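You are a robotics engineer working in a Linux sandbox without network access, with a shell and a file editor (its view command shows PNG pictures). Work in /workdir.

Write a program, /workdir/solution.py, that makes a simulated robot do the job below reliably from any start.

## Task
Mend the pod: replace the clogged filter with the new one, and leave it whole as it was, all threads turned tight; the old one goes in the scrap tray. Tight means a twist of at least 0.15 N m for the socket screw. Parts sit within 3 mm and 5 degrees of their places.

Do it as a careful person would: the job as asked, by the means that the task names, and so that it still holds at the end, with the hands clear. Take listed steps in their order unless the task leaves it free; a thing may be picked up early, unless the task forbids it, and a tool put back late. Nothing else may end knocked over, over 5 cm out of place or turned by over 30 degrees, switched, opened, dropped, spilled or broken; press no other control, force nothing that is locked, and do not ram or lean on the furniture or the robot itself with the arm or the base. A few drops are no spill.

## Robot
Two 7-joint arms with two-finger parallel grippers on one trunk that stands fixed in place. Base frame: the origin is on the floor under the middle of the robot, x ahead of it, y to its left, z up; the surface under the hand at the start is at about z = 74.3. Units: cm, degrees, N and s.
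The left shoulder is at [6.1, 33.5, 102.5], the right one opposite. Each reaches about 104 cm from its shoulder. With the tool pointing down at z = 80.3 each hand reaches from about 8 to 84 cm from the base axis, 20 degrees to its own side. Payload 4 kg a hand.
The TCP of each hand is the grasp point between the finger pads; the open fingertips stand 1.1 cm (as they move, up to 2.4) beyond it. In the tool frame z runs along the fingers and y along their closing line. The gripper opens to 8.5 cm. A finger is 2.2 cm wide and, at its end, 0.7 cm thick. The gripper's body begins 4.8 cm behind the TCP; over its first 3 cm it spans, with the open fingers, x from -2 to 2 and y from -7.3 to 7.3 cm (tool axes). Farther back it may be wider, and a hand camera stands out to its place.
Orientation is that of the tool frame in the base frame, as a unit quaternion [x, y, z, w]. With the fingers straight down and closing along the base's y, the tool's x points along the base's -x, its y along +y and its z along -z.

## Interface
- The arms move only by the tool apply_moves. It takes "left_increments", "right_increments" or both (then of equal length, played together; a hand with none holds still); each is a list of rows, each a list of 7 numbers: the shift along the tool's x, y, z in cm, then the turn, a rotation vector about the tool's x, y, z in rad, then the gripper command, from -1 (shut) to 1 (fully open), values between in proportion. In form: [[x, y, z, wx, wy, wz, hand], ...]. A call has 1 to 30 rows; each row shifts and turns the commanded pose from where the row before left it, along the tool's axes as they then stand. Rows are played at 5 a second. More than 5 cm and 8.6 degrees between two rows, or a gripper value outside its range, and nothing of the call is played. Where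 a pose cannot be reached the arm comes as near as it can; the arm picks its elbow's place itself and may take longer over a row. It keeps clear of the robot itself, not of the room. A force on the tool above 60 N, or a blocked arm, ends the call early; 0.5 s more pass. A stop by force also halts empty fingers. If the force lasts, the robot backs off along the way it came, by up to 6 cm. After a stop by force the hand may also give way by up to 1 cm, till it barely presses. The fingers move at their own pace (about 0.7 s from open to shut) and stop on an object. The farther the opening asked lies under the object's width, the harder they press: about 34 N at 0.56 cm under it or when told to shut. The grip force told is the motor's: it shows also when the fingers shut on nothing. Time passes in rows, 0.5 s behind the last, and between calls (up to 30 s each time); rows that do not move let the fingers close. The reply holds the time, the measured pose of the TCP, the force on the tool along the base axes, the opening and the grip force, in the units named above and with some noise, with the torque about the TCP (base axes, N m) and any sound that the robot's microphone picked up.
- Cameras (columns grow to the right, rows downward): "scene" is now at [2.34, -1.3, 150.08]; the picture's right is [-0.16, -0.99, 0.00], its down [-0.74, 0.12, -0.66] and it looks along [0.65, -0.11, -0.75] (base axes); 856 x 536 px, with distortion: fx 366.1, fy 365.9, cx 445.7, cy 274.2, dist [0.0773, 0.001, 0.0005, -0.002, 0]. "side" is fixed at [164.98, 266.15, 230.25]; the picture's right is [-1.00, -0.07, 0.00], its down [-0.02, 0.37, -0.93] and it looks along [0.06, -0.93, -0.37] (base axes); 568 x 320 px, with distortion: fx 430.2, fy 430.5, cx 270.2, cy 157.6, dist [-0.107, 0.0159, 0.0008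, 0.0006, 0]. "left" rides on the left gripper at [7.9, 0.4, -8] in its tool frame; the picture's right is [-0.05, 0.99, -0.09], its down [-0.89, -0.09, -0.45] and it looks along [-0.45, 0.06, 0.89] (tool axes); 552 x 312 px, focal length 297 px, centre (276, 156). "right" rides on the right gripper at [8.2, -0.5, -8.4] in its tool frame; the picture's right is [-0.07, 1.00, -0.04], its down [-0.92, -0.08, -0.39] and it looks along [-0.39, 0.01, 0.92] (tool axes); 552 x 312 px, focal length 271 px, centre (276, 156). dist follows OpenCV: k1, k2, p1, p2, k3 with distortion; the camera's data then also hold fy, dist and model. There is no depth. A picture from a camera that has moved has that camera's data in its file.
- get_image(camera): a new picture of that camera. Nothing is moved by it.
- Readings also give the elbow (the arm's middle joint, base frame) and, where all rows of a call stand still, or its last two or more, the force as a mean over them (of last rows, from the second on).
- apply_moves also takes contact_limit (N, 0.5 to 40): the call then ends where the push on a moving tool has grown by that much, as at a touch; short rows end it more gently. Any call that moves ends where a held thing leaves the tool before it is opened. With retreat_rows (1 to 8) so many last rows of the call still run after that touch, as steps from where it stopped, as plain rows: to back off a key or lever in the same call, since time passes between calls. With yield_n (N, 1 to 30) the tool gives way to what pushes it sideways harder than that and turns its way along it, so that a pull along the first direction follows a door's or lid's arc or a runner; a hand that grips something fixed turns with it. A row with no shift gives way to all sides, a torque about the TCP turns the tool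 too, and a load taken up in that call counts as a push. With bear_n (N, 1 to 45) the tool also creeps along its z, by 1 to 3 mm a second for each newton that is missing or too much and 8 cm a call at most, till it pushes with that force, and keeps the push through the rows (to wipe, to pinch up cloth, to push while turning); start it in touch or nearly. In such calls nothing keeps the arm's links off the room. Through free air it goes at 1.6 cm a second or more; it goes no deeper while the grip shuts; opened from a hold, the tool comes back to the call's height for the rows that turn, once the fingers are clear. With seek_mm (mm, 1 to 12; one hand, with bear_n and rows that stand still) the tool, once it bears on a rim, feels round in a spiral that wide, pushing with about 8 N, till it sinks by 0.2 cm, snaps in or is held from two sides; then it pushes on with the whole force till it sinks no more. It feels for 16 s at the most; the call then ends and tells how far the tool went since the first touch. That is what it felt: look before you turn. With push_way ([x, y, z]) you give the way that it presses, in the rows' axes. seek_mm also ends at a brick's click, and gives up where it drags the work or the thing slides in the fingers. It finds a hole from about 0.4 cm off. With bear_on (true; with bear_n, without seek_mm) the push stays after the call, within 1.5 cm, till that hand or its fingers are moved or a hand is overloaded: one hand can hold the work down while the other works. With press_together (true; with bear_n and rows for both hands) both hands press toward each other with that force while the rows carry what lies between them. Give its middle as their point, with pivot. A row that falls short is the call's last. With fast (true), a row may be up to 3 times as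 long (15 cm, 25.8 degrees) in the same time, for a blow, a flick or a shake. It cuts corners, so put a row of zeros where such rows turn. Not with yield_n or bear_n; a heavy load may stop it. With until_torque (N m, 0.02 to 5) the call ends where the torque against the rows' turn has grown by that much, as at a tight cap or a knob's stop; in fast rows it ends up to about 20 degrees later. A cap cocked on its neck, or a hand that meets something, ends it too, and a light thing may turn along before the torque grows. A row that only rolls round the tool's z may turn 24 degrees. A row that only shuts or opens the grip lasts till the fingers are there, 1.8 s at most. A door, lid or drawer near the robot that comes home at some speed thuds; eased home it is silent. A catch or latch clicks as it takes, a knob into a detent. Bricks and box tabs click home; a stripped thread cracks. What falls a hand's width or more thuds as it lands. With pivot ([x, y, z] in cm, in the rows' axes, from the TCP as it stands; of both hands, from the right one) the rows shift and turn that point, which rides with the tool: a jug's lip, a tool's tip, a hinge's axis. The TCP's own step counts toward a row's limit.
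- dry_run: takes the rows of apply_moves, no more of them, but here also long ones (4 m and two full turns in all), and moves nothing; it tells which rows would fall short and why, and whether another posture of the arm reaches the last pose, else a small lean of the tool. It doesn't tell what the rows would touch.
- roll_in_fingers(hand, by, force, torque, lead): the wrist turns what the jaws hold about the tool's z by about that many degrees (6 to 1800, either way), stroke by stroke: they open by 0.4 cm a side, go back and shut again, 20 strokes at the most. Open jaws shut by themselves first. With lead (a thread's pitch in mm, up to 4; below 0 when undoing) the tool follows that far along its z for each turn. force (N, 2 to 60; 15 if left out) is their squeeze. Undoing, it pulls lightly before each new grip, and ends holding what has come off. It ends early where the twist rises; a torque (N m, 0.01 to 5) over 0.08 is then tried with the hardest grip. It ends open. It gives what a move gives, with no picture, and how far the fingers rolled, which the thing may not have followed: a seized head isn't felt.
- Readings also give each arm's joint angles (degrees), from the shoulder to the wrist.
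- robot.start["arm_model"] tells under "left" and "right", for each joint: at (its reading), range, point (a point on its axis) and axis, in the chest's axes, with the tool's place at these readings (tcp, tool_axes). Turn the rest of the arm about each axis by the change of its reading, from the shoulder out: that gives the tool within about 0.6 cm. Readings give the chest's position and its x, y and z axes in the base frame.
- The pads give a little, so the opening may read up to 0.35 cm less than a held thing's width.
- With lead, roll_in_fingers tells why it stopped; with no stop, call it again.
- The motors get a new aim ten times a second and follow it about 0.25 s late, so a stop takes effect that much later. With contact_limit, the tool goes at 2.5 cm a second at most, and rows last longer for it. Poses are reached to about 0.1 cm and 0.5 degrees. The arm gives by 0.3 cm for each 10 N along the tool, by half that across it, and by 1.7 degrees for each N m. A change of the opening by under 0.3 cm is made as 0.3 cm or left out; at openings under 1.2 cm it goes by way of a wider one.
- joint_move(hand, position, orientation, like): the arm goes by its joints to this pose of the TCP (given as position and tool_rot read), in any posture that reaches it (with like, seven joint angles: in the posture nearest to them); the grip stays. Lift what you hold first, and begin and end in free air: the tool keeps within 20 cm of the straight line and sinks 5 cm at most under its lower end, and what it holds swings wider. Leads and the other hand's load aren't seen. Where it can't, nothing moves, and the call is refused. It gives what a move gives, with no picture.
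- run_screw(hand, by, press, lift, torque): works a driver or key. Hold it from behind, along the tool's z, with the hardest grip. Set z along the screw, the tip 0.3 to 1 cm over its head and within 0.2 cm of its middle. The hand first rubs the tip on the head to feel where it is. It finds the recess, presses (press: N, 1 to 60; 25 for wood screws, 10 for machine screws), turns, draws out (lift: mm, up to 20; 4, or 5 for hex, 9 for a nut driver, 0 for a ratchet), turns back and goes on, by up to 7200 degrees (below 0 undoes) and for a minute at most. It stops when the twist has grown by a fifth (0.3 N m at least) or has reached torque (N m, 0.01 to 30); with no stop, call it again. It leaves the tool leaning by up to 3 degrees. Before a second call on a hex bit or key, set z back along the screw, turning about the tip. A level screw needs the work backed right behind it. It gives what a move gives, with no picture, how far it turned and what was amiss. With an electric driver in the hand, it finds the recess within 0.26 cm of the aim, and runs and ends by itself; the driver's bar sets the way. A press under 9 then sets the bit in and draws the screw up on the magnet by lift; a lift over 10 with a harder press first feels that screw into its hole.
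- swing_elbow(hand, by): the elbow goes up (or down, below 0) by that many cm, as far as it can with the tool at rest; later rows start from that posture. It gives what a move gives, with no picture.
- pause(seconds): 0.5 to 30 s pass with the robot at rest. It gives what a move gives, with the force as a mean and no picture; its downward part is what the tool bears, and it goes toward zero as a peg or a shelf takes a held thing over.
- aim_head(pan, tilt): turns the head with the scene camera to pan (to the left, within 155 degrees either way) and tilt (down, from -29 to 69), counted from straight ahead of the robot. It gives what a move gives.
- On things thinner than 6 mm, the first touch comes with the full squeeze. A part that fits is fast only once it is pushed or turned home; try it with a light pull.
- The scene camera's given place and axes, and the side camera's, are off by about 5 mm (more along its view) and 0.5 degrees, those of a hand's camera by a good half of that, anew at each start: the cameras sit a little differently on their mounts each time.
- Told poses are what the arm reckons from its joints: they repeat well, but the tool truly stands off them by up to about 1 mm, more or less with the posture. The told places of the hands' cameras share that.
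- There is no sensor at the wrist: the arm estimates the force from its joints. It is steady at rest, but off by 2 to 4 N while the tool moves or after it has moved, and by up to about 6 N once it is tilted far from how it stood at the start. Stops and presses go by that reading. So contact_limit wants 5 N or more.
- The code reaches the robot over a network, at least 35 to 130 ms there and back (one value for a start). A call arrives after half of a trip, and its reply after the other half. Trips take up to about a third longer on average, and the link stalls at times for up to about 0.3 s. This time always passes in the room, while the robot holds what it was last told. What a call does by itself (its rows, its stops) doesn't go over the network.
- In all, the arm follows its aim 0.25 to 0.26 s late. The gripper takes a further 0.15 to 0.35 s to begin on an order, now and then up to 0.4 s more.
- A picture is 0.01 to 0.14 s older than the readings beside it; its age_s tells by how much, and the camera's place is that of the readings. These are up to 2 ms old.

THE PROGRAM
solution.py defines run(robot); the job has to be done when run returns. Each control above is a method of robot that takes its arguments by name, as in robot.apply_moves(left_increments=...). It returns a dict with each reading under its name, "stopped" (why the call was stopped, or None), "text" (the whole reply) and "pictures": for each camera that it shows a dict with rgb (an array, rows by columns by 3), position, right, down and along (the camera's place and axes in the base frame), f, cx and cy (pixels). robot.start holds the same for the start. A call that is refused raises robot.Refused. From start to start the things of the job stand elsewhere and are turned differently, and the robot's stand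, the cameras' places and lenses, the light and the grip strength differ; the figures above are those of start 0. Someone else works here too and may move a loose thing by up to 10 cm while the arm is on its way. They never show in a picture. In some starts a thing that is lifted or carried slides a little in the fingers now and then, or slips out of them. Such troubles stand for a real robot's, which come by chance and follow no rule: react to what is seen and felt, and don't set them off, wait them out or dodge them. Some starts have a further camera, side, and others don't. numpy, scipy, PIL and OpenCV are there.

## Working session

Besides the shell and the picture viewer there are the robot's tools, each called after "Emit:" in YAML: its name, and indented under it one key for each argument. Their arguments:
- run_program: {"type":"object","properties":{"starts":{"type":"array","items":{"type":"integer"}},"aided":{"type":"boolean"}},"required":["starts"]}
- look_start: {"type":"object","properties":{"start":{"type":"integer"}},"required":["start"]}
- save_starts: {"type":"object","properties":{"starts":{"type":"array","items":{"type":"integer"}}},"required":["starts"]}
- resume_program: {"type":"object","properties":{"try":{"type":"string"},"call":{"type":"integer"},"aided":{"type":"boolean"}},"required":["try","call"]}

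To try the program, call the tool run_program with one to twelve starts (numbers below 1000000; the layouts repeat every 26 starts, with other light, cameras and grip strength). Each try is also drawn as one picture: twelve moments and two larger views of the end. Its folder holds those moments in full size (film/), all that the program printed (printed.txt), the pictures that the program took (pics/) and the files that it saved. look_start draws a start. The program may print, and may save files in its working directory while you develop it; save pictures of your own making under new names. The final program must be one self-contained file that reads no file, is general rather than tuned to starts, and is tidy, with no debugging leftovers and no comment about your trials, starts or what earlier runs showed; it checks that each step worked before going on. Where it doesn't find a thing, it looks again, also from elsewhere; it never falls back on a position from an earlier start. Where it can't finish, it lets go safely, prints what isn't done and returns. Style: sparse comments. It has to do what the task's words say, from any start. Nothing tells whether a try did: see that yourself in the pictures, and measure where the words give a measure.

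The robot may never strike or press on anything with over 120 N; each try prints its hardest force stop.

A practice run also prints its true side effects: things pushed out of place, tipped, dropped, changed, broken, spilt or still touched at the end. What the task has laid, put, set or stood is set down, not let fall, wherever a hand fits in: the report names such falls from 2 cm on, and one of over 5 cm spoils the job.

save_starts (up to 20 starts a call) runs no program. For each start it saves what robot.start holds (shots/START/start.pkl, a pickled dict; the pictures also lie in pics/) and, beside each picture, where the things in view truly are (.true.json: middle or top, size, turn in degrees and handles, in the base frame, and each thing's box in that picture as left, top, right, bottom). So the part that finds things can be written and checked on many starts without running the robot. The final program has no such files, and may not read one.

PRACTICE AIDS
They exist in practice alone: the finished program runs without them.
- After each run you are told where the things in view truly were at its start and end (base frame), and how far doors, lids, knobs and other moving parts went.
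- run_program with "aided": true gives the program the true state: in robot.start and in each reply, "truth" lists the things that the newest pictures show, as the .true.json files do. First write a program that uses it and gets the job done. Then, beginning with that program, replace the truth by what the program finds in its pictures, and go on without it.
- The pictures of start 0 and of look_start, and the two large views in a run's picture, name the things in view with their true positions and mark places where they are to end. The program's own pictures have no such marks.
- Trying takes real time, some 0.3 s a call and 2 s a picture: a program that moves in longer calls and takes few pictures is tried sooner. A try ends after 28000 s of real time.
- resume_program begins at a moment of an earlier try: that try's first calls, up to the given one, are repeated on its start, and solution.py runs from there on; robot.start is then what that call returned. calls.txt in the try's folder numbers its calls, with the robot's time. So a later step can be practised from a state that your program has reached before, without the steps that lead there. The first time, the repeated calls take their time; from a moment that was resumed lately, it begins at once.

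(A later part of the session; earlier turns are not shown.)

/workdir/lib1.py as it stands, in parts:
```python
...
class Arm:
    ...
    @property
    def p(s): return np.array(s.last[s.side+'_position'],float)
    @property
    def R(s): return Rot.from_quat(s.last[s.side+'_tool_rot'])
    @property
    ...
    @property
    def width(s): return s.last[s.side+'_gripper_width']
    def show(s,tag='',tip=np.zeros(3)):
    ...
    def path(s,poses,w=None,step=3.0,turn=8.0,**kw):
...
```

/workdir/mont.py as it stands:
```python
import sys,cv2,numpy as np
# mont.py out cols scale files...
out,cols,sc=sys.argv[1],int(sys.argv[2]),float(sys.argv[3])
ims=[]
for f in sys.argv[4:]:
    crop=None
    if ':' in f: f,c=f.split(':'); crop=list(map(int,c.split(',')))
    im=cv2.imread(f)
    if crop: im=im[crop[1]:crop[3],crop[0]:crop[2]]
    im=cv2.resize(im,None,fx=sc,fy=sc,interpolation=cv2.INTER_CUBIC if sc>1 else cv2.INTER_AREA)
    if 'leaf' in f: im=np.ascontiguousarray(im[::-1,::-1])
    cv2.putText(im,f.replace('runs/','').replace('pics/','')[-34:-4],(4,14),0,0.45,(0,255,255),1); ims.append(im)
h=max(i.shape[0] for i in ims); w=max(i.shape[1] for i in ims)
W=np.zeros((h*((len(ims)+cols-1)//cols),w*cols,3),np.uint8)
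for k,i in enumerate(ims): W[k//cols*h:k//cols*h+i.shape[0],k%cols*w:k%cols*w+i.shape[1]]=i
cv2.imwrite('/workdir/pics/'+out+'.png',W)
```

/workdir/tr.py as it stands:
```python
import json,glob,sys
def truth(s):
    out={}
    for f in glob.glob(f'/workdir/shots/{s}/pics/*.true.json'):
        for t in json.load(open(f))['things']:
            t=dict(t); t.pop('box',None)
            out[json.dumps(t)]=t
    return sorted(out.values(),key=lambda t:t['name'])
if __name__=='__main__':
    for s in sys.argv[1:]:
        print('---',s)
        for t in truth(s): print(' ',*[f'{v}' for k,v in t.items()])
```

View /workdir/pics/a.png

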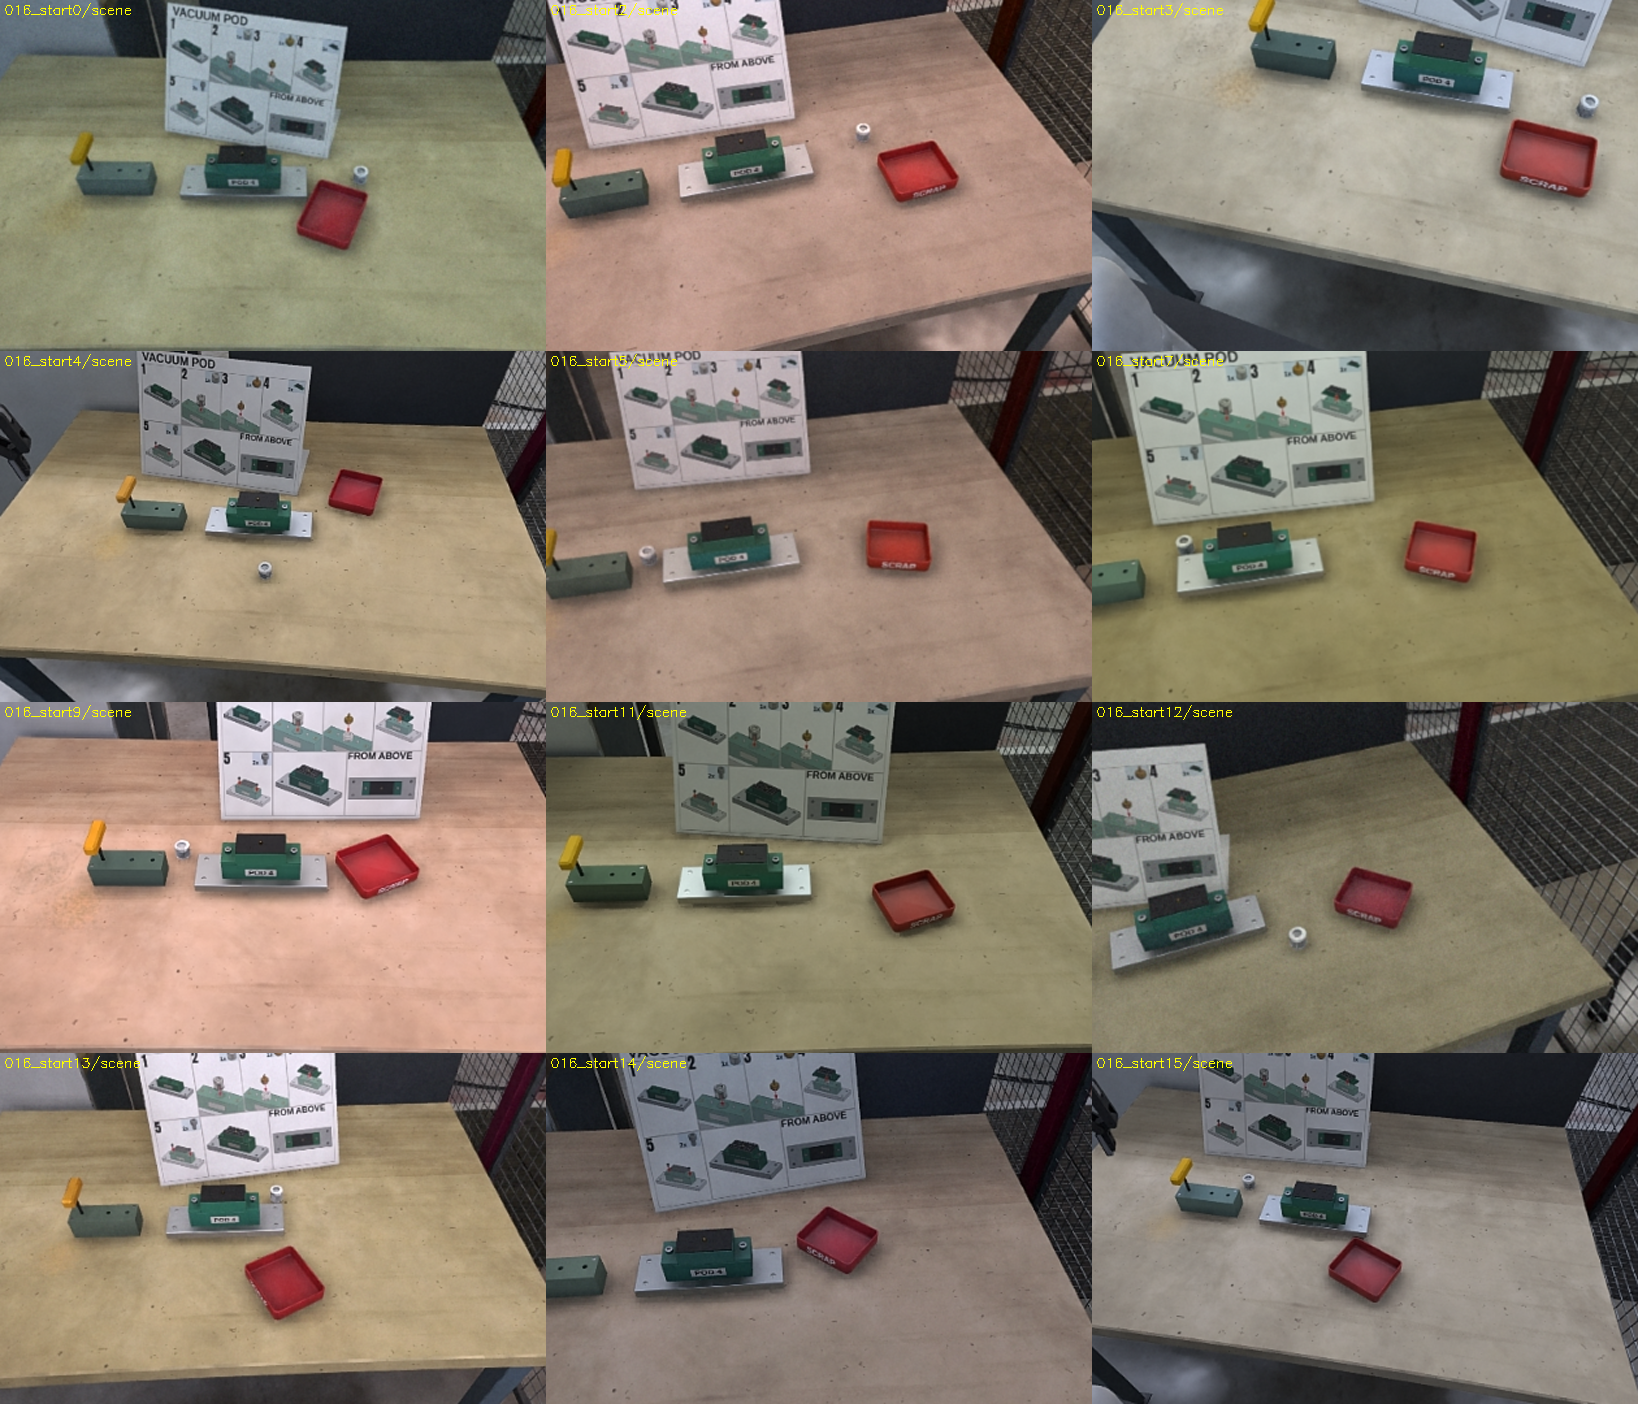

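```bash
cd /workdir; ls runs/01[0-4]*/*.png runs/00[49]*/*.png| grep -v film | xargs -n1 basename | tr '\n' ' '; python3 mont.py a 2 1.5 runs/016_start{3,9}/pod{1,3}.png runs/011_start1/{p1,p3,o0,o2}.png
```

```text
key0.png key1.png key2.png key3.png key4.png key5.png pod0.png end.png o0.png o1.png o2.png o3.png p0.png p1.png p2.png p3.png p4.png pod.png racked.png a0.png a1.png a2.png a3.png o0.png o1.png o2.png p1.png p2.png p3.png p4.png pod.png racked.png f0.png f1.png f2.png f3.png f4.png f5.png f6.png f7.png f8.png n0.png n1.png n2.png n3.png n5.png v0.png v1.png v2.png v3.png v4.png v5.png w0.png w1.png k6.png k7.png k8.png p5.png p6.png v6.png v7.png t0.png t1.png t2.png t3.png t4.png t5.png t6.png 
```

View /workdir/pics/a.png

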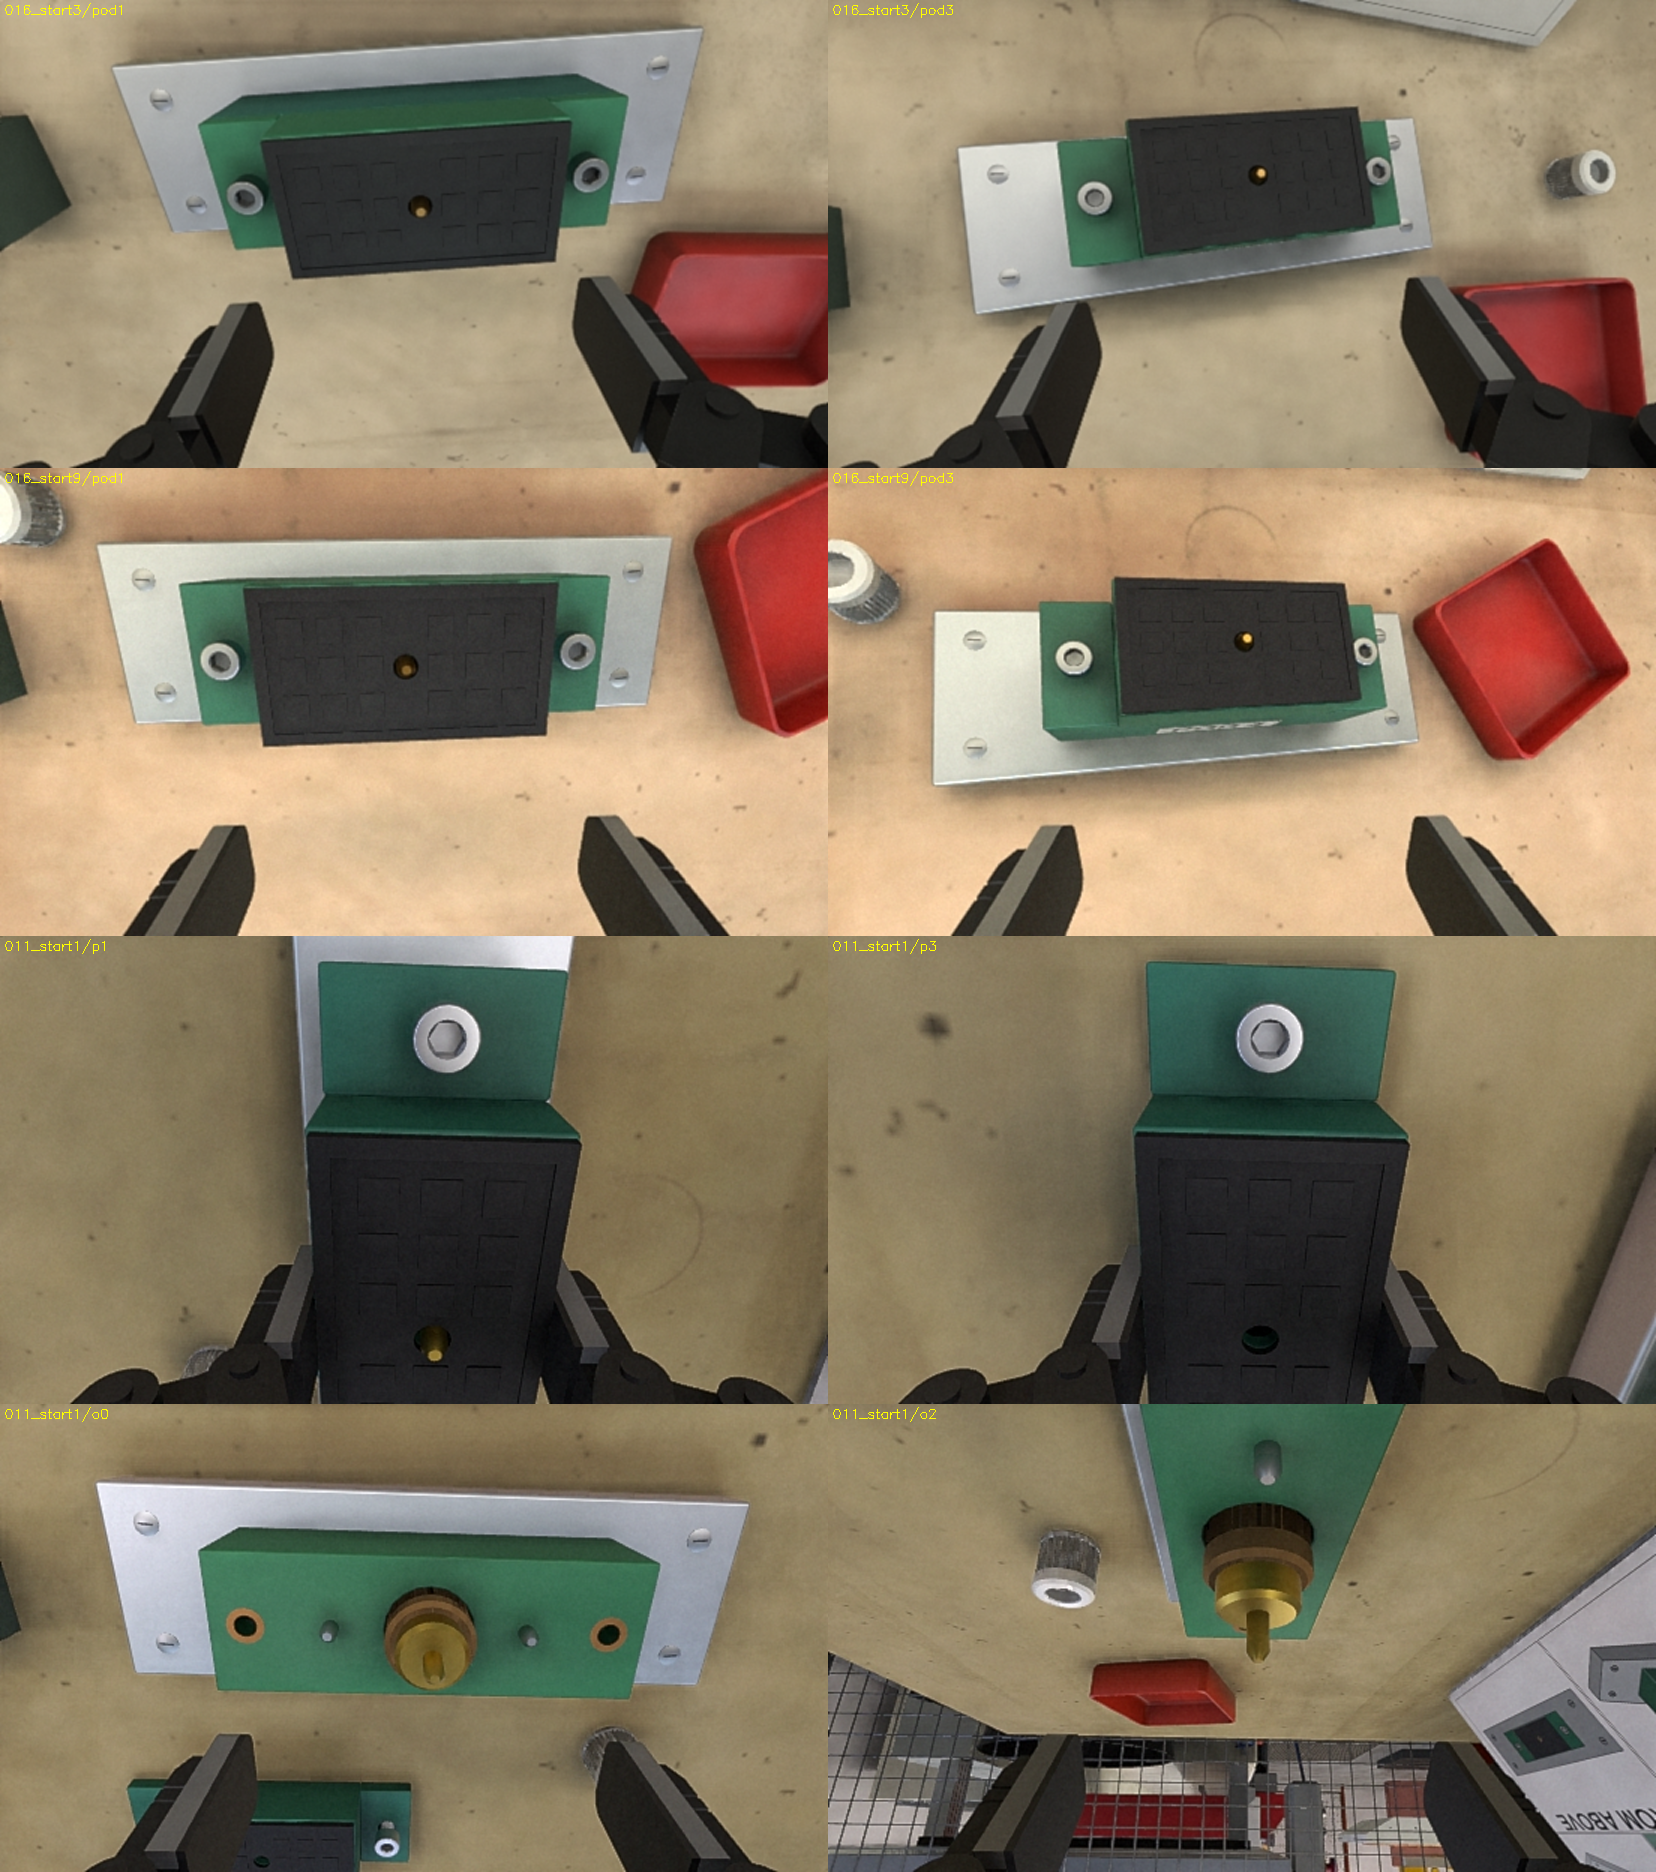

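```bash
mkdir -p /workdir/src; cd /workdir; cat > src/a_geometry.py <<'EOF'
"""Replaces the clogged filter of the vacuum pod. Lengths in cm, angles in degrees; poses are 4 x 4 matrices."""
from itertools import product

import cv2
import numpy as np
from scipy.spatial import ConvexHull
from scipy.spatial.transform import Rotation

X, Y, Z = np.eye(3)


# ---------------------------------------------------------------- geometry

def shift(x=0.0, y=0.0, z=0.0):
    pose = np.eye(4)
    pose[:3, 3] = x, y, z
    return pose


def turn(vector):
    pose = np.eye(4)
    pose[:3, :3] = cv2.Rodrigues(np.radians(np.asarray(vector, float)))[0]
    return pose


def turn_of(pose):
    return np.degrees(Rotation.from_matrix(pose[:3, :3]).as_rotvec())


def turn_about(point, vector):
    return shift(*point) @ turn(vector) @ shift(*-np.asarray(point))


def upright(point, yaw=0.0):
    return shift(*point) @ turn(Z * yaw)


def nudge(step):
    return shift(*step[:3]) @ turn(step[3:])


def carry(pose, points):
    return np.asarray(points) @ pose[:3, :3].T + pose[:3, 3]


def place_of(pose):
    return pose[:3, 3].copy()


def yaw_of(pose):
    return np.degrees(np.arctan2(-pose[0, 1], pose[1, 1]))


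def tilt_of(pose):
    return np.degrees(np.arccos(np.clip(pose[2, 2], -1, 1)))


def wrap(angle, period=360.0):
    return (angle + period / 2) % period - period / 2


inv, norm = np.linalg.inv, np.linalg.norm
EOF
cat > src/b_vision.py <<'EOF'
from a_geometry import *
# ---------------------------------------------------------------- shapes and their edges in pictures

def block(half_x, half_y, low, high):
    return np.array(list(product((-half_x, half_x), (-half_y, half_y), (low, high))), float)


def circle(diameter, z, x=0.0, y=0.0, sides=24):
    angles = np.arange(sides) * 2 * np.pi / sides
    radius = diameter / 2 / np.cos(np.pi / sides)
    return np.c_[x + radius * np.cos(angles), y + radius * np.sin(angles), np.full(sides, z)]


def drum(diameter, low, high, x=0.0, y=0.0, sides=24):
    return np.r_[circle(diameter, low, x, y, sides), circle(diameter, high, x, y, sides)]


class Shape:
    """Convex solids, and outlines drawn on upward faces, as points along their edges."""

    def __init__(self, solids, outlines=(), spacing=0.5):
        self.solids = solids
        self.planes = []
        edges = []
        for corners in solids:
            hull = ConvexHull(corners)
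            self.planes.append(np.unique(hull.equations.round(6), axis=0))
            for i, others in enumerate(hull.neighbors):
                for j in others[others > i]:
                    first, second = hull.equations[[i, j], :3]
                    if first @ second < 0.9999:
                        a, b = corners[np.intersect1d(hull.simplices[i], hull.simplices[j])]
                        edges.append((a, b, first, second, first @ second < 0.8))
        for loop in outlines:
            edges += [(a, b, Z, Z, True) for a, b in zip(loop, np.roll(loop, 1, 0))]
        samples = []
        for a, b, first, second, sharp in edges:
            count = int(norm(b - a) / spacing + 0.77) or 1
            samples += [np.r_[a + (b - a) * (k + 0.5) / count, (b - a) / norm(b - a), first, second, sharp]
                        for k in range(count)]
        samples = np.array(samples)
        self.points, self.ways = samples[:, :3], samples[:, 3:6]
        self.faces, self.sharp = samples[:, 6:12].reshape(-1, 2, 3), samples[:, 12] > 0

    def hides(self, points, eye):
        """Which points lie behind or inside the shape, seen from eye (all in the shape's frame)."""
        hidden = np.zeros(len(points), bool)
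        for planes in self.planes:
            depth = points @ planes[:, :3].T + planes[:, 3] + 0.01
            slope = (eye - points) @ planes[:, :3].T + 1e-12
            crossing = -depth / slope
            enter = np.where(slope < 0, crossing, 0).max(1)
            hidden |= np.maximum(enter, 0) < np.where(slope > 0, crossing, 1).min(1).clip(max=1)
        return hidden

    def edges_from(self, eye):
        facing = np.einsum("ijk,ik->ij", self.faces, eye - self.points) > 0
        chosen = np.flatnonzero(np.where(self.sharp, facing.any(1), facing[:, 0] != facing[:, 1]))
        return chosen[~self.hides(self.points[chosen], eye)]


def sample(image, pixels):
    flat = np.nan_to_num(pixels).clip(-99, 9999).reshape(len(pixels), -1, 2).astype(np.float32)
    return cv2.remap(image, flat, None, cv2.INTER_LINEAR).reshape(*pixels.shape[:-1], -1)


class View:
    """A picture, its camera's pose, and the (shape, pose) pairs that may stand in the way."""

    def __init__(self, picture, correction=np.eye(4), screens=()):
        self.rgb = picture["rgb"]
        self.camera = shift(*picture["position"])
        axes = np.c_[picture["right"], picture["down"], picture["along"]]
        self.camera[:3, :3] = Rotation.from_matrix(axes).as_matrix()
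        self.camera = self.camera @ correction
        self.focal = np.array([picture["f"], picture.get("fy") or picture["f"]])
        self.centre = np.array([picture["cx"], picture["cy"]]) - 0.5
        self.lens = picture.get("dist")
        self.size = np.array(self.rgb.shape[1::-1])
        self.screens = list(screens)
        self.image = cv2.GaussianBlur(self.rgb.astype(np.float32), (0, 0), 0.7)
        self.grains = {}

    def project(self, points, camera=None):
        local = carry(inv(self.camera if camera is None else camera), points)
        depth = np.maximum(local[..., 2], 0.5)
        x, y = local[..., 0] / depth, local[..., 1] / depth
        if self.lens is not None:
            k1, k2, p1, p2, k3 = self.lens[:5]
            r2 = x * x + y * y
            gain = 1 + r2 * (k1 + r2 * (k2 + r2 * k3))
            x, y = (x * gain + 2 * p1 * x * y + p2 * (r2 + 2 * x * x),
                    y * gain + 2 * p2 * x * y + p1 * (r2 + 2 * y * y))
        return np.stack([x, y], -1) * self.focal + self.centre

    def inside(self, pixels, margin=3):
        return ((pixels > margin) & (pixels < self.size - 1 - margin)).all(-1)

    def sees(self, points):
        free = self.inside(self.project(points))
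        for shape, pose in self.screens:
            back = inv(pose)
            free[free] = ~shape.hides(carry(back, points[free]), carry(back, place_of(self.camera)))
        return free

    def edges(self, shape, pose):
        """The shape's visible edge points, their pixels and normals, and their share of those facing the camera."""
        facing = shape.edges_from(carry(inv(pose), place_of(self.camera)))
        chosen = facing[self.sees(carry(pose, shape.points[facing]))]
        points = shape.points[chosen]
        pixels = self.project(carry(pose, points))
        along = self.project(carry(pose, points + 0.01 * shape.ways[chosen])) - pixels
        normals = along[:, ::-1] * [1, -1] / (norm(along, axis=1, keepdims=True) + 1e-12)
        return points, pixels, normals, len(chosen) / max(len(facing), 1)

    def grain(self, blur):
        """Edge direction at each pixel as a doubled angle; its length is near 1 on a clear edge."""
        if blur not in self.grains:
            if blur:
                self.grains[blur] = cv2.GaussianBlur(self.grain(0), (0, 0), blur)
            else:
                log = np.log(self.image + 25)
                gx, gy = cv2.Scharr(log, -1, 1, 0) / 32, cv2.Scharr(log, -1, 0, 1) / 32
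                xx, xy, yy = (gx * gx).sum(2), (gx * gy).sum(2), (gy * gy).sum(2)
                self.grains[0] = np.dstack([xx - yy, 2 * xy]) / (xx + yy + 0.05 ** 2)[..., None]
        return self.grains[blur]

    def agreement(self, pixels, normals, blur=0):
        doubled = np.c_[normals[:, 0] ** 2 - normals[:, 1] ** 2, 2 * normals[:, 0] * normals[:, 1]]
        return (sample(self.grain(blur), pixels) * doubled).sum(-1)

    def match(self, shape, pose):
        """How well the picture shows the shape at this pose, from about 0 to 1."""
        _, pixels, normals, share = self.edges(shape, pose)
        if len(pixels) < 12:
            return 0.0
        return float(self.agreement(pixels, normals).mean()) * min(1.0, share / 0.4)

    def nearest_edges(self, pixels, normals, reach):
        """Offset along each normal to the likeliest edge, and how clear that edge is."""
        steps = np.arange(-np.ceil(reach) - 1, np.ceil(reach) + 1.1, 0.5)
        lines = pixels[:, None] + steps[:, None] * normals[:, None]
        side = (normals[:, ::-1] * [1, -1])[:, None]
        profile = sum(sample(self.image, (lines + k * side).clip(0, self.size - 1)) for k in (-1, 0, 1)) / 3
        slope = norm(profile[:, 2:] - profile[:, :-2], axis=2)
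        before, here, after = slope[:, :-2], slope[:, 1:-1], slope[:, 2:]
        contrast = here / (profile[:, 2:-2].mean(2) + 25)
        clear = np.where((here >= before) & (here > after), contrast ** 2 / (contrast ** 2 + 0.07 ** 2), 0)
        best = np.arange(len(pixels)), np.argmax(clear * np.exp(-(steps[2:-2] / reach) ** 2), 1)
        peak = (before - after)[best] / np.minimum((before - 2 * here + after)[best], -1e-6)
        return steps[2:-2][best[1]] + 0.25 * peak.clip(-1, 1), clear[best]


def fit(views, shape, pose, freedom, camera_freedom=(0,) * 6, reaches=(6, 4, 3, 2, 2, 1.5)):
    """Moves the pose, and the views' common camera mount, until the shape's edges lie on the pictures' edges.

    The freedoms are the expected errors along and about the own axes. Returns the pose and the mount's correction.
    """
    scale = np.r_[freedom, camera_freedom].astype(float)
    free = np.flatnonzero(scale)
    state = np.zeros(12)
    for reach in reaches:
        matches, weights = [], []
        for view in views:
            mounted, view.camera = view.camera, view.camera @ nudge(state[6:])
            points, pixels, normals, _ = view.edges(shape, pose @ nudge(state[:6]))
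            view.camera = mounted
            if len(points):
                offsets, clear = view.nearest_edges(pixels, normals, reach)
                matches.append((view, points, normals, (pixels * normals).sum(1) + offsets))
                weights.append(clear)
        if not matches:
            break

        def misses(trial):
            moved, mount = pose @ nudge(trial[:6]), nudge(trial[6:])
            return np.concatenate([(view.project(carry(moved, points), view.camera @ mount) * normals).sum(1) - aim
                                   for view, points, normals, aim in matches])

        miss = misses(state)
        slopes = np.stack([(misses(state + np.eye(12)[i] * scale[i] * 1e-3) - miss) * 1e3 for i in free], 1)
        step = np.zeros(len(free))
        for _ in range(4):
            weight = np.concatenate(weights) / (1 + ((miss + slopes @ step) / (0.5 * reach)) ** 2) ** 2
            step = -np.linalg.solve((slopes.T * weight) @ slopes + np.eye(len(free)),
                                    slopes.T @ (weight * miss) + state[free] / scale[free])
        state[free] += step * scale[free]
    return pose @ nudge(state[:6]), nudge(state[6:])


def slide(view, shape, pose, offsets, blur):
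    """The best match among copies of the pose shifted by the offsets, as (score, pose)."""
    points, _, normals, share = view.edges(shape, pose)
    if len(points) < 12:
        return 0.0, pose
    every = len(points) // 150 + 1
    pixels = view.project(carry(pose, points[::every]) + offsets[:, None])
    scores = view.agreement(pixels, normals[::every], blur).mean(1) * min(1.0, share / 0.4)
    return scores.max(), shift(*offsets[scores.argmax()]) @ pose


def grid(half, step):
    ticks = np.arange(-round(half / step), round(half / step) + 1) * step
    return np.array([(x, y, 0.0) for x in ticks for y in ticks])
EOF
cat > dev.py <<'EOF'
import sys,pickle,glob,re,json,time; sys.path.insert(0,'/workdir/src')
from b_vision import *
from tr import truth
np.set_printoptions(suppress=True,precision=2,linewidth=170)
RUNS={int(re.search(r'start(\d+)',d).group(1)):d for d in sorted(glob.glob('/workdir/runs/01[56]_*'))}
def load(d,name): return pickle.load(open(f'{d}/{name}.pkl','rb'))
def tru(s,name,k=0): return [t for t in truth(s) if t['name']==name and 'centre' in t][k]
def tablez(s): return tru(s,'scrap tray')['foot_top_z'][0]
def draw(view,items,sc=2,crop=None,label=''):
    im=cv2.resize(np.ascontiguousarray(view.rgb[...,::-1]),None,fx=sc,fy=sc,interpolation=cv2.INTER_CUBIC)
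    allp=[]
    for shape,pose in items:
        _,px,n,_=view.edges(shape,pose); allp.append(px)
        for p,q in zip(px,n):
            c=((p+.5)*sc-.5); t=q[::-1]*[1,-1]*1.0
            cv2.line(im,tuple(np.round((c-t)*16).astype(int).tolist()),tuple(np.round((c+t)*16).astype(int).tolist()),(255,0,255),1,cv2.LINE_AA,4)
    if crop:
        a=np.concatenate(allp); c=((a.min(0)+a.max(0))/2*sc) if len(a) else view.size*sc/2
        im=cv2.getRectSubPix(im,crop,(round(c[0]),round(c[1])))
    cv2.putText(im,label,(4,14),0,0.5,(0,255,255),1)
    return im
def sheet(ims,cols,name='a'):
    h=max(i.shape[0] for i in ims); w=max(i.shape[1] for i in ims)
    W=np.zeros((h*((len(ims)+cols-1)//cols),w*cols,3),np.uint8)
    for k,i in enumerate(ims): W[k//cols*h:k//cols*h+i.shape[0],k%cols*w:k%cols*w+i.shape[1]]=i
    cv2.imwrite(f'/workdir/pics/{name}.png',W)
def toolpose(last,side):
    M=shift(*last[side+'_position']); M[:3,:3]=Rotation.from_quat(last[side+'_tool_rot']).as_matrix(); return M
def fingers(width):
    tip=np.interp(width,[3,5.2,7,8.5],[2.42,2.1,1.65,1.1])+0.2
    one=np.array([(x*hx,width/2+y,z) for x in(-1,1) for hx,y,z in((1.3,-0.1,tip),(1.3,1.2,tip),(1.3,-0.1,-2),(2.1,4,-2),(2.1,4,-6),(2.1,-0.1,-6))])
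    return Shape([one,one*[1,-1,1]],spacing=9)
def hview(d,name,corr=np.eye(4),side=None):
    D=load(d,name); P=D['pic']
    side=side or min(('left','right'),key=lambda s:norm(np.array(D['last'][s+'_position'])-P['position']))
    T=toolpose(D['last'],side)
    v=View(P,corr,[(fingers(D['last'][side+'_gripper_width']),T)]); v.tool=T; v.side=side; v.truth=D['truth']; v.last=D['last']
    return v
def dimfit(make,dims,free,groups,iters=6,reach=(4,3,2,2,1.5,1.5,1.5,1.5)):
    """groups: dicts with views, pose, freedom, camfree; joint least squares over dims and per-group states"""
    from scipy.spatial import cKDTree
    for g in groups: g.setdefault('state',np.zeros(12))
    for it in range(iters):
        S=make(**dims); dP=[]
        for k in free:
            d=dict(dims); d[k]+=1e-4; S2=make(**d)
            j=cKDTree(S2.points).query(S.points)[1]; q=(S2.points[j]-S.points)*1e4; q[norm(q,axis=1)>5]=0; dP.append(q)
        tree=cKDTree(S.points); H=np.eye(len(free))*30; b=np.zeros(len(free)); keep=[]; R=reach[min(it,len(reach)-1)]; rs=[]
        for g in groups:
            sc=np.r_[g['freedom'],g['camfree']].astype(float); fr=np.flatnonzero(sc); st=g['state']; A=[];B=[];r=[];w=[]
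            for v in g['views']:
                m=v.camera; v.camera=m@nudge(st[6:]); pts,px,n,_=v.edges(S,g['pose']@nudge(st[:6])); v.camera=m
                if not len(pts): continue
                off,cl=v.nearest_edges(px,n,R); idx=tree.query(pts)[1]
                f=lambda s,P: (v.project(carry(g['pose']@nudge(s[:6]),P),v.camera@nudge(s[6:]))*n).sum(1)
                f0=f(st,pts)
                A.append(np.stack([(f(st,pts+q[idx]*1e-4)-f0)*1e4 for q in dP],1)); B.append(np.stack([(f(st+np.eye(12)[i]*sc[i]*1e-3,pts)-f0)*1e3 for i in fr],1))
                r.append(-off); w.append(cl/(1+(off/(0.5*R))**2)**2)
            A,B,r,w=map(np.concatenate,(A,B,r,w)); rs.append(np.sqrt((w*r*r).sum()/w.sum()))
            BB=np.linalg.inv((B.T*w)@B+np.eye(len(fr))); AB=(A.T*w)@B; gb=B.T@(w*r)+st[fr]/sc[fr]
            H+=(A.T*w)@A-AB@BB@AB.T; b+=A.T@(w*r)-AB@BB@gb; keep.append((g,BB,AB,gb,fr,sc))
        dd=-np.linalg.solve(H,b)
        for k,x in zip(free,dd): dims[k]+=x
        for g,BB,AB,gb,fr,sc in keep: g['state'][fr]+=-BB@(gb+AB.T@dd)*sc[fr]
    print('rms',np.round(np.mean(rs),3),{k:round(float(dims[k]),3) for k in free})
    return dims
EOF
cat > d_pod.py <<'EOF'
from dev import *
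def make(bx,by,bz,hx,hy,fz,ry,rz,px,py,pz,sd,sz,sy,hd):
    return Shape([block(bx,by,0,bz),block(hx,hy,bz,fz),block(hx,ry,fz,rz),block(px,py,rz,pz),drum(sd,fz,sz,0,sy),drum(sd,fz,sz,0,-sy)],[circle(hd,sz,0,y,12) for y in(sy,-sy)])
dims=dict(bx=4.2,by=12.6,bz=1.2,hx=2.6,hy=7.6,fz=7.0,ry=4.6,rz=9.2,px=2.55,py=4.55,pz=9.5,sd=1.3,sz=7.8,sy=6.3,hd=0.65)
groups=[]
for s,d in RUNS.items():
    t=tru(s,'suction plate'); P=upright([*t['centre'][:2],tablez(s)],t['yaw']+90)
    V=[hview(d,f'pod{i}') for i in range(5)]
    t0=time.time(); Q,C=fit(V,make(**dims),P,[1,1,1,0,0,3],[.3,.3,.4,.3,.3,.3],(10,8,6,4,3,3))
    st=np.r_[place_of(inv(P)@Q),turn_of(inv(P)@Q),place_of(C),turn_of(C)]
    groups.append(dict(views=V,pose=P,freedom=[1,1,1,0,0,3],camfree=[.3,.3,.4,.3,.3,.3],s=s,state=st))
print(time.time()-t0)
dimfit(make,dims,[k for k in dims if k!='sz'],groups,iters=10,reach=(6,5,4,3,2,2,1.5))
for g in groups: print(g['s'],g['state'][[0,1,2,5]],g['state'][6:])
S=make(**dims); ims=[]
for g in groups[2:4]:
    for v in g['views'][1:4]:
        v.camera=v.camera@nudge(g['state'][6:]); ims.append(draw(v,[(S,g['pose']@nudge(g['state'][:6]))],2,(830,560)))
sheet(ims,2)
EOF
time python3 d_pod.py
```

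```text
Traceback (most recent call last):
  File "/workdir/d_pod.py", line 7, in <module>
    t=tru(s,'suction plate'); P=upright([*t['centre'][:2],tablez(s)],t['yaw']+90)
                                                          ~~~~~~^^^
  File "/workdir/dev.py", line 8, in tablez
    def tablez(s): return tru(s,'scrap tray')['foot_top_z'][0]
                          ~~~^^^^^^^^^^^^^^^^
  File "/workdir/dev.py", line 7, in tru
    def tru(s,name,k=0): return [t for t in truth(s) if t['name']==name and 'centre' in t][k]
                                ~~~~~~~~~~~~~~~~~~~~~~~~~~~~~~~~~~~~~~~~~~~~~~~~~~~~~~~~~~^^^
IndexError: list index out of range

real	0m0.910s
user	0m0.995s
sys	0m0.080s
```

View /workdir/pics/a.png

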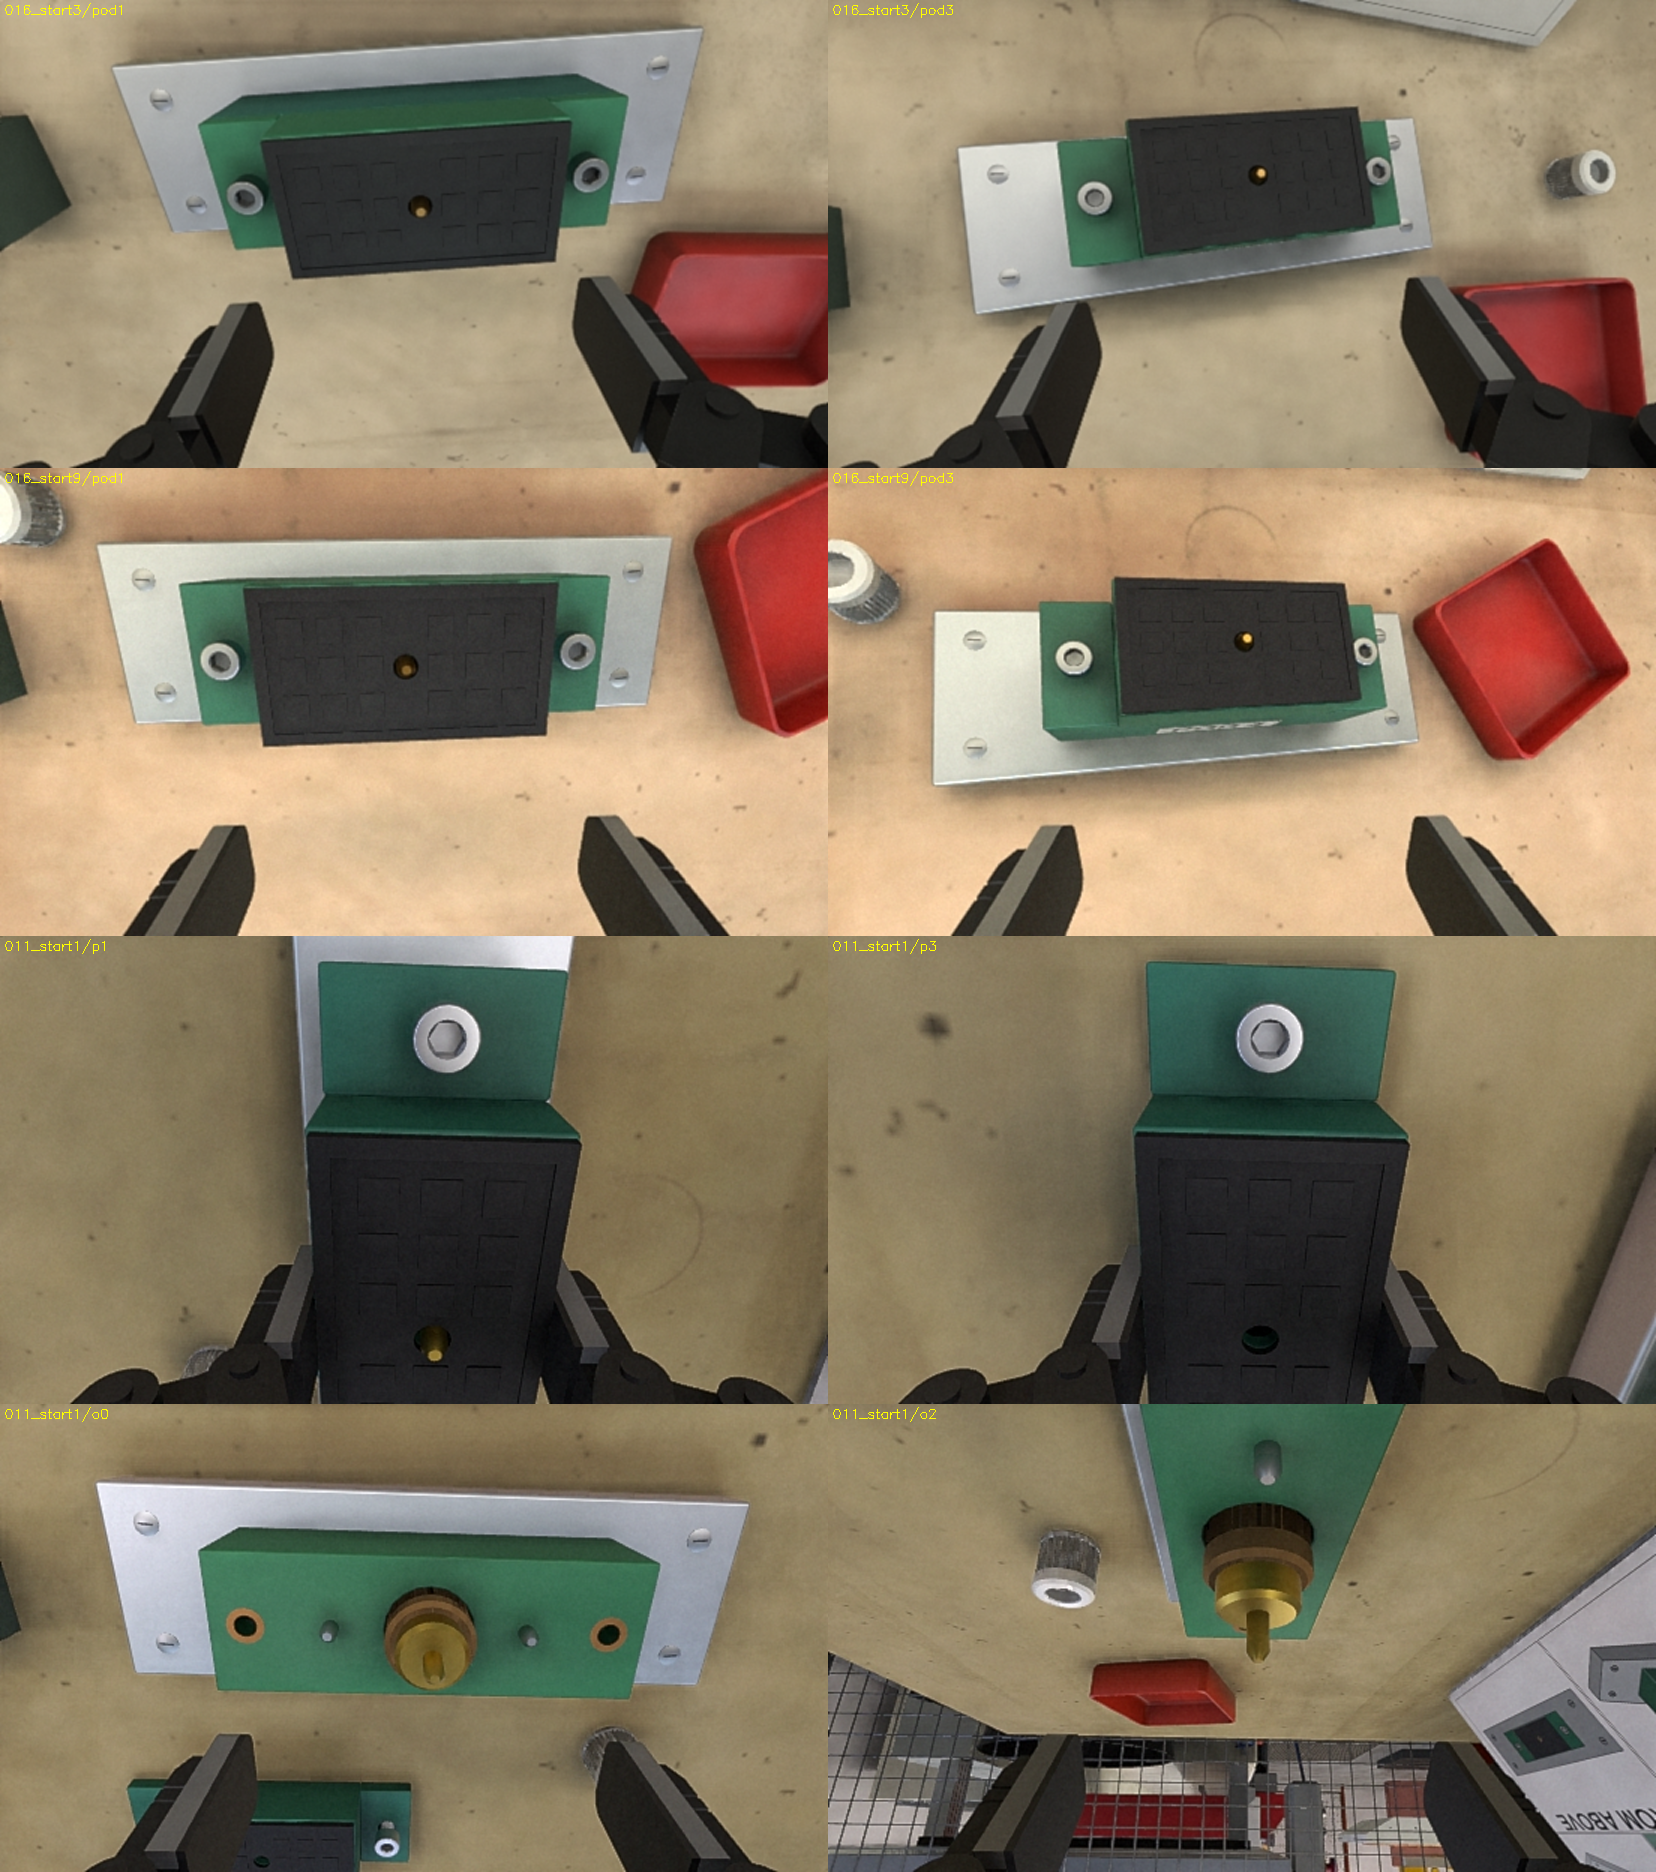

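```bash
cd /workdir; python3 - <<'EOF'
import re
s=open('dev.py').read()
s=s.replace("def tru(s,name,k=0): return [t for t in truth(s) if t['name']==name and 'centre' in t][k]",
"""import functools
@functools.cache
def alltruth(s): return truth(s)+[t for n in('pod0','rack0','fil0','tray0') if s in RUNS for t in load(RUNS[s],n)['truth']]
def tru(s,name,k=0): return [t for t in alltruth(s) if t['name']==name and 'centre' in t][k]""")
open('dev.py','w').write(s)
EOF
time python3 d_pod.py
```

```text
0.08655381202697754
rms 0.317 {'bx': 4.135, 'by': 11.718, 'bz': 1.958, 'hx': 2.561, 'hy': 7.589, 'fz': 7.014, 'ry': 4.659, 'rz': 9.415, 'px': 2.543, 'py': 4.733, 'pz': 9.454, 'sd': 1.288, 'sy': 6.306, 'hd': 0.7}
1 [ 0.07 -0.06 -0.01 -0.35] [-0.27  0.12 -0.22 -0.22  0.11  0.37]
10 [-0.11 -0.11 -0.01 -0.64] [-0.11 -0.1  -0.12 -0.18  0.18  0.06]
0 [-0.01 -0.08 -0.08  0.2 ] [ 0.19  0.01 -0.12  0.2   0.02  0.09]
11 [-0.05  0.01 -0.03 -0.54] [0.04 0.27 0.34 0.03 0.08 0.1 ]
12 [-0.05 -0.03 -0.18 -0.01] [-0.04 -0.13  0.2  -0.11  0.03  0.08]
13 [-0.09 -0.17  0.24 -0.61] [ 0.    0.24  0.25  0.13  0.24 -0.33]
14 [ 0.04  0.01 -0.12 -0.91] [-0.02 -0.2   0.32 -0.05  0.14  0.49]
15 [ 0.07 -0.03 -0.01 -0.25] [-0.12 -0.17  0.92 -0.53  0.07  0.03]
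2 [-0.04 -0.   -0.07 -0.07] [-0.04 -0.07 -0.42  0.01  0.12  0.02]
3 [-0.01 -0.08 -0.   -0.63] [-0.05  0.22  0.15 -0.34 -0.19  0.37]
4 [ 0.   -0.03 -0.06  0.04] [ 0.19 -0.04  0.01 -0.37 -0.05  0.49]
5 [-0.06 -0.04 -0.09 -0.08] [0.08 0.14 0.7  0.15 0.08 0.35]
7 [ 0.02  0.03 -0.1  -0.52] [-0.11 -0.07  0.25 -0.08 -0.7   0.46]
9 [-0.01  0.02 -0.07  0.16] [ 0.21 -0.08  0.31 -0.06 -0.05 -0.21]
real	0m6.242s
user	0m6.274s
sys	0m0.160s
```

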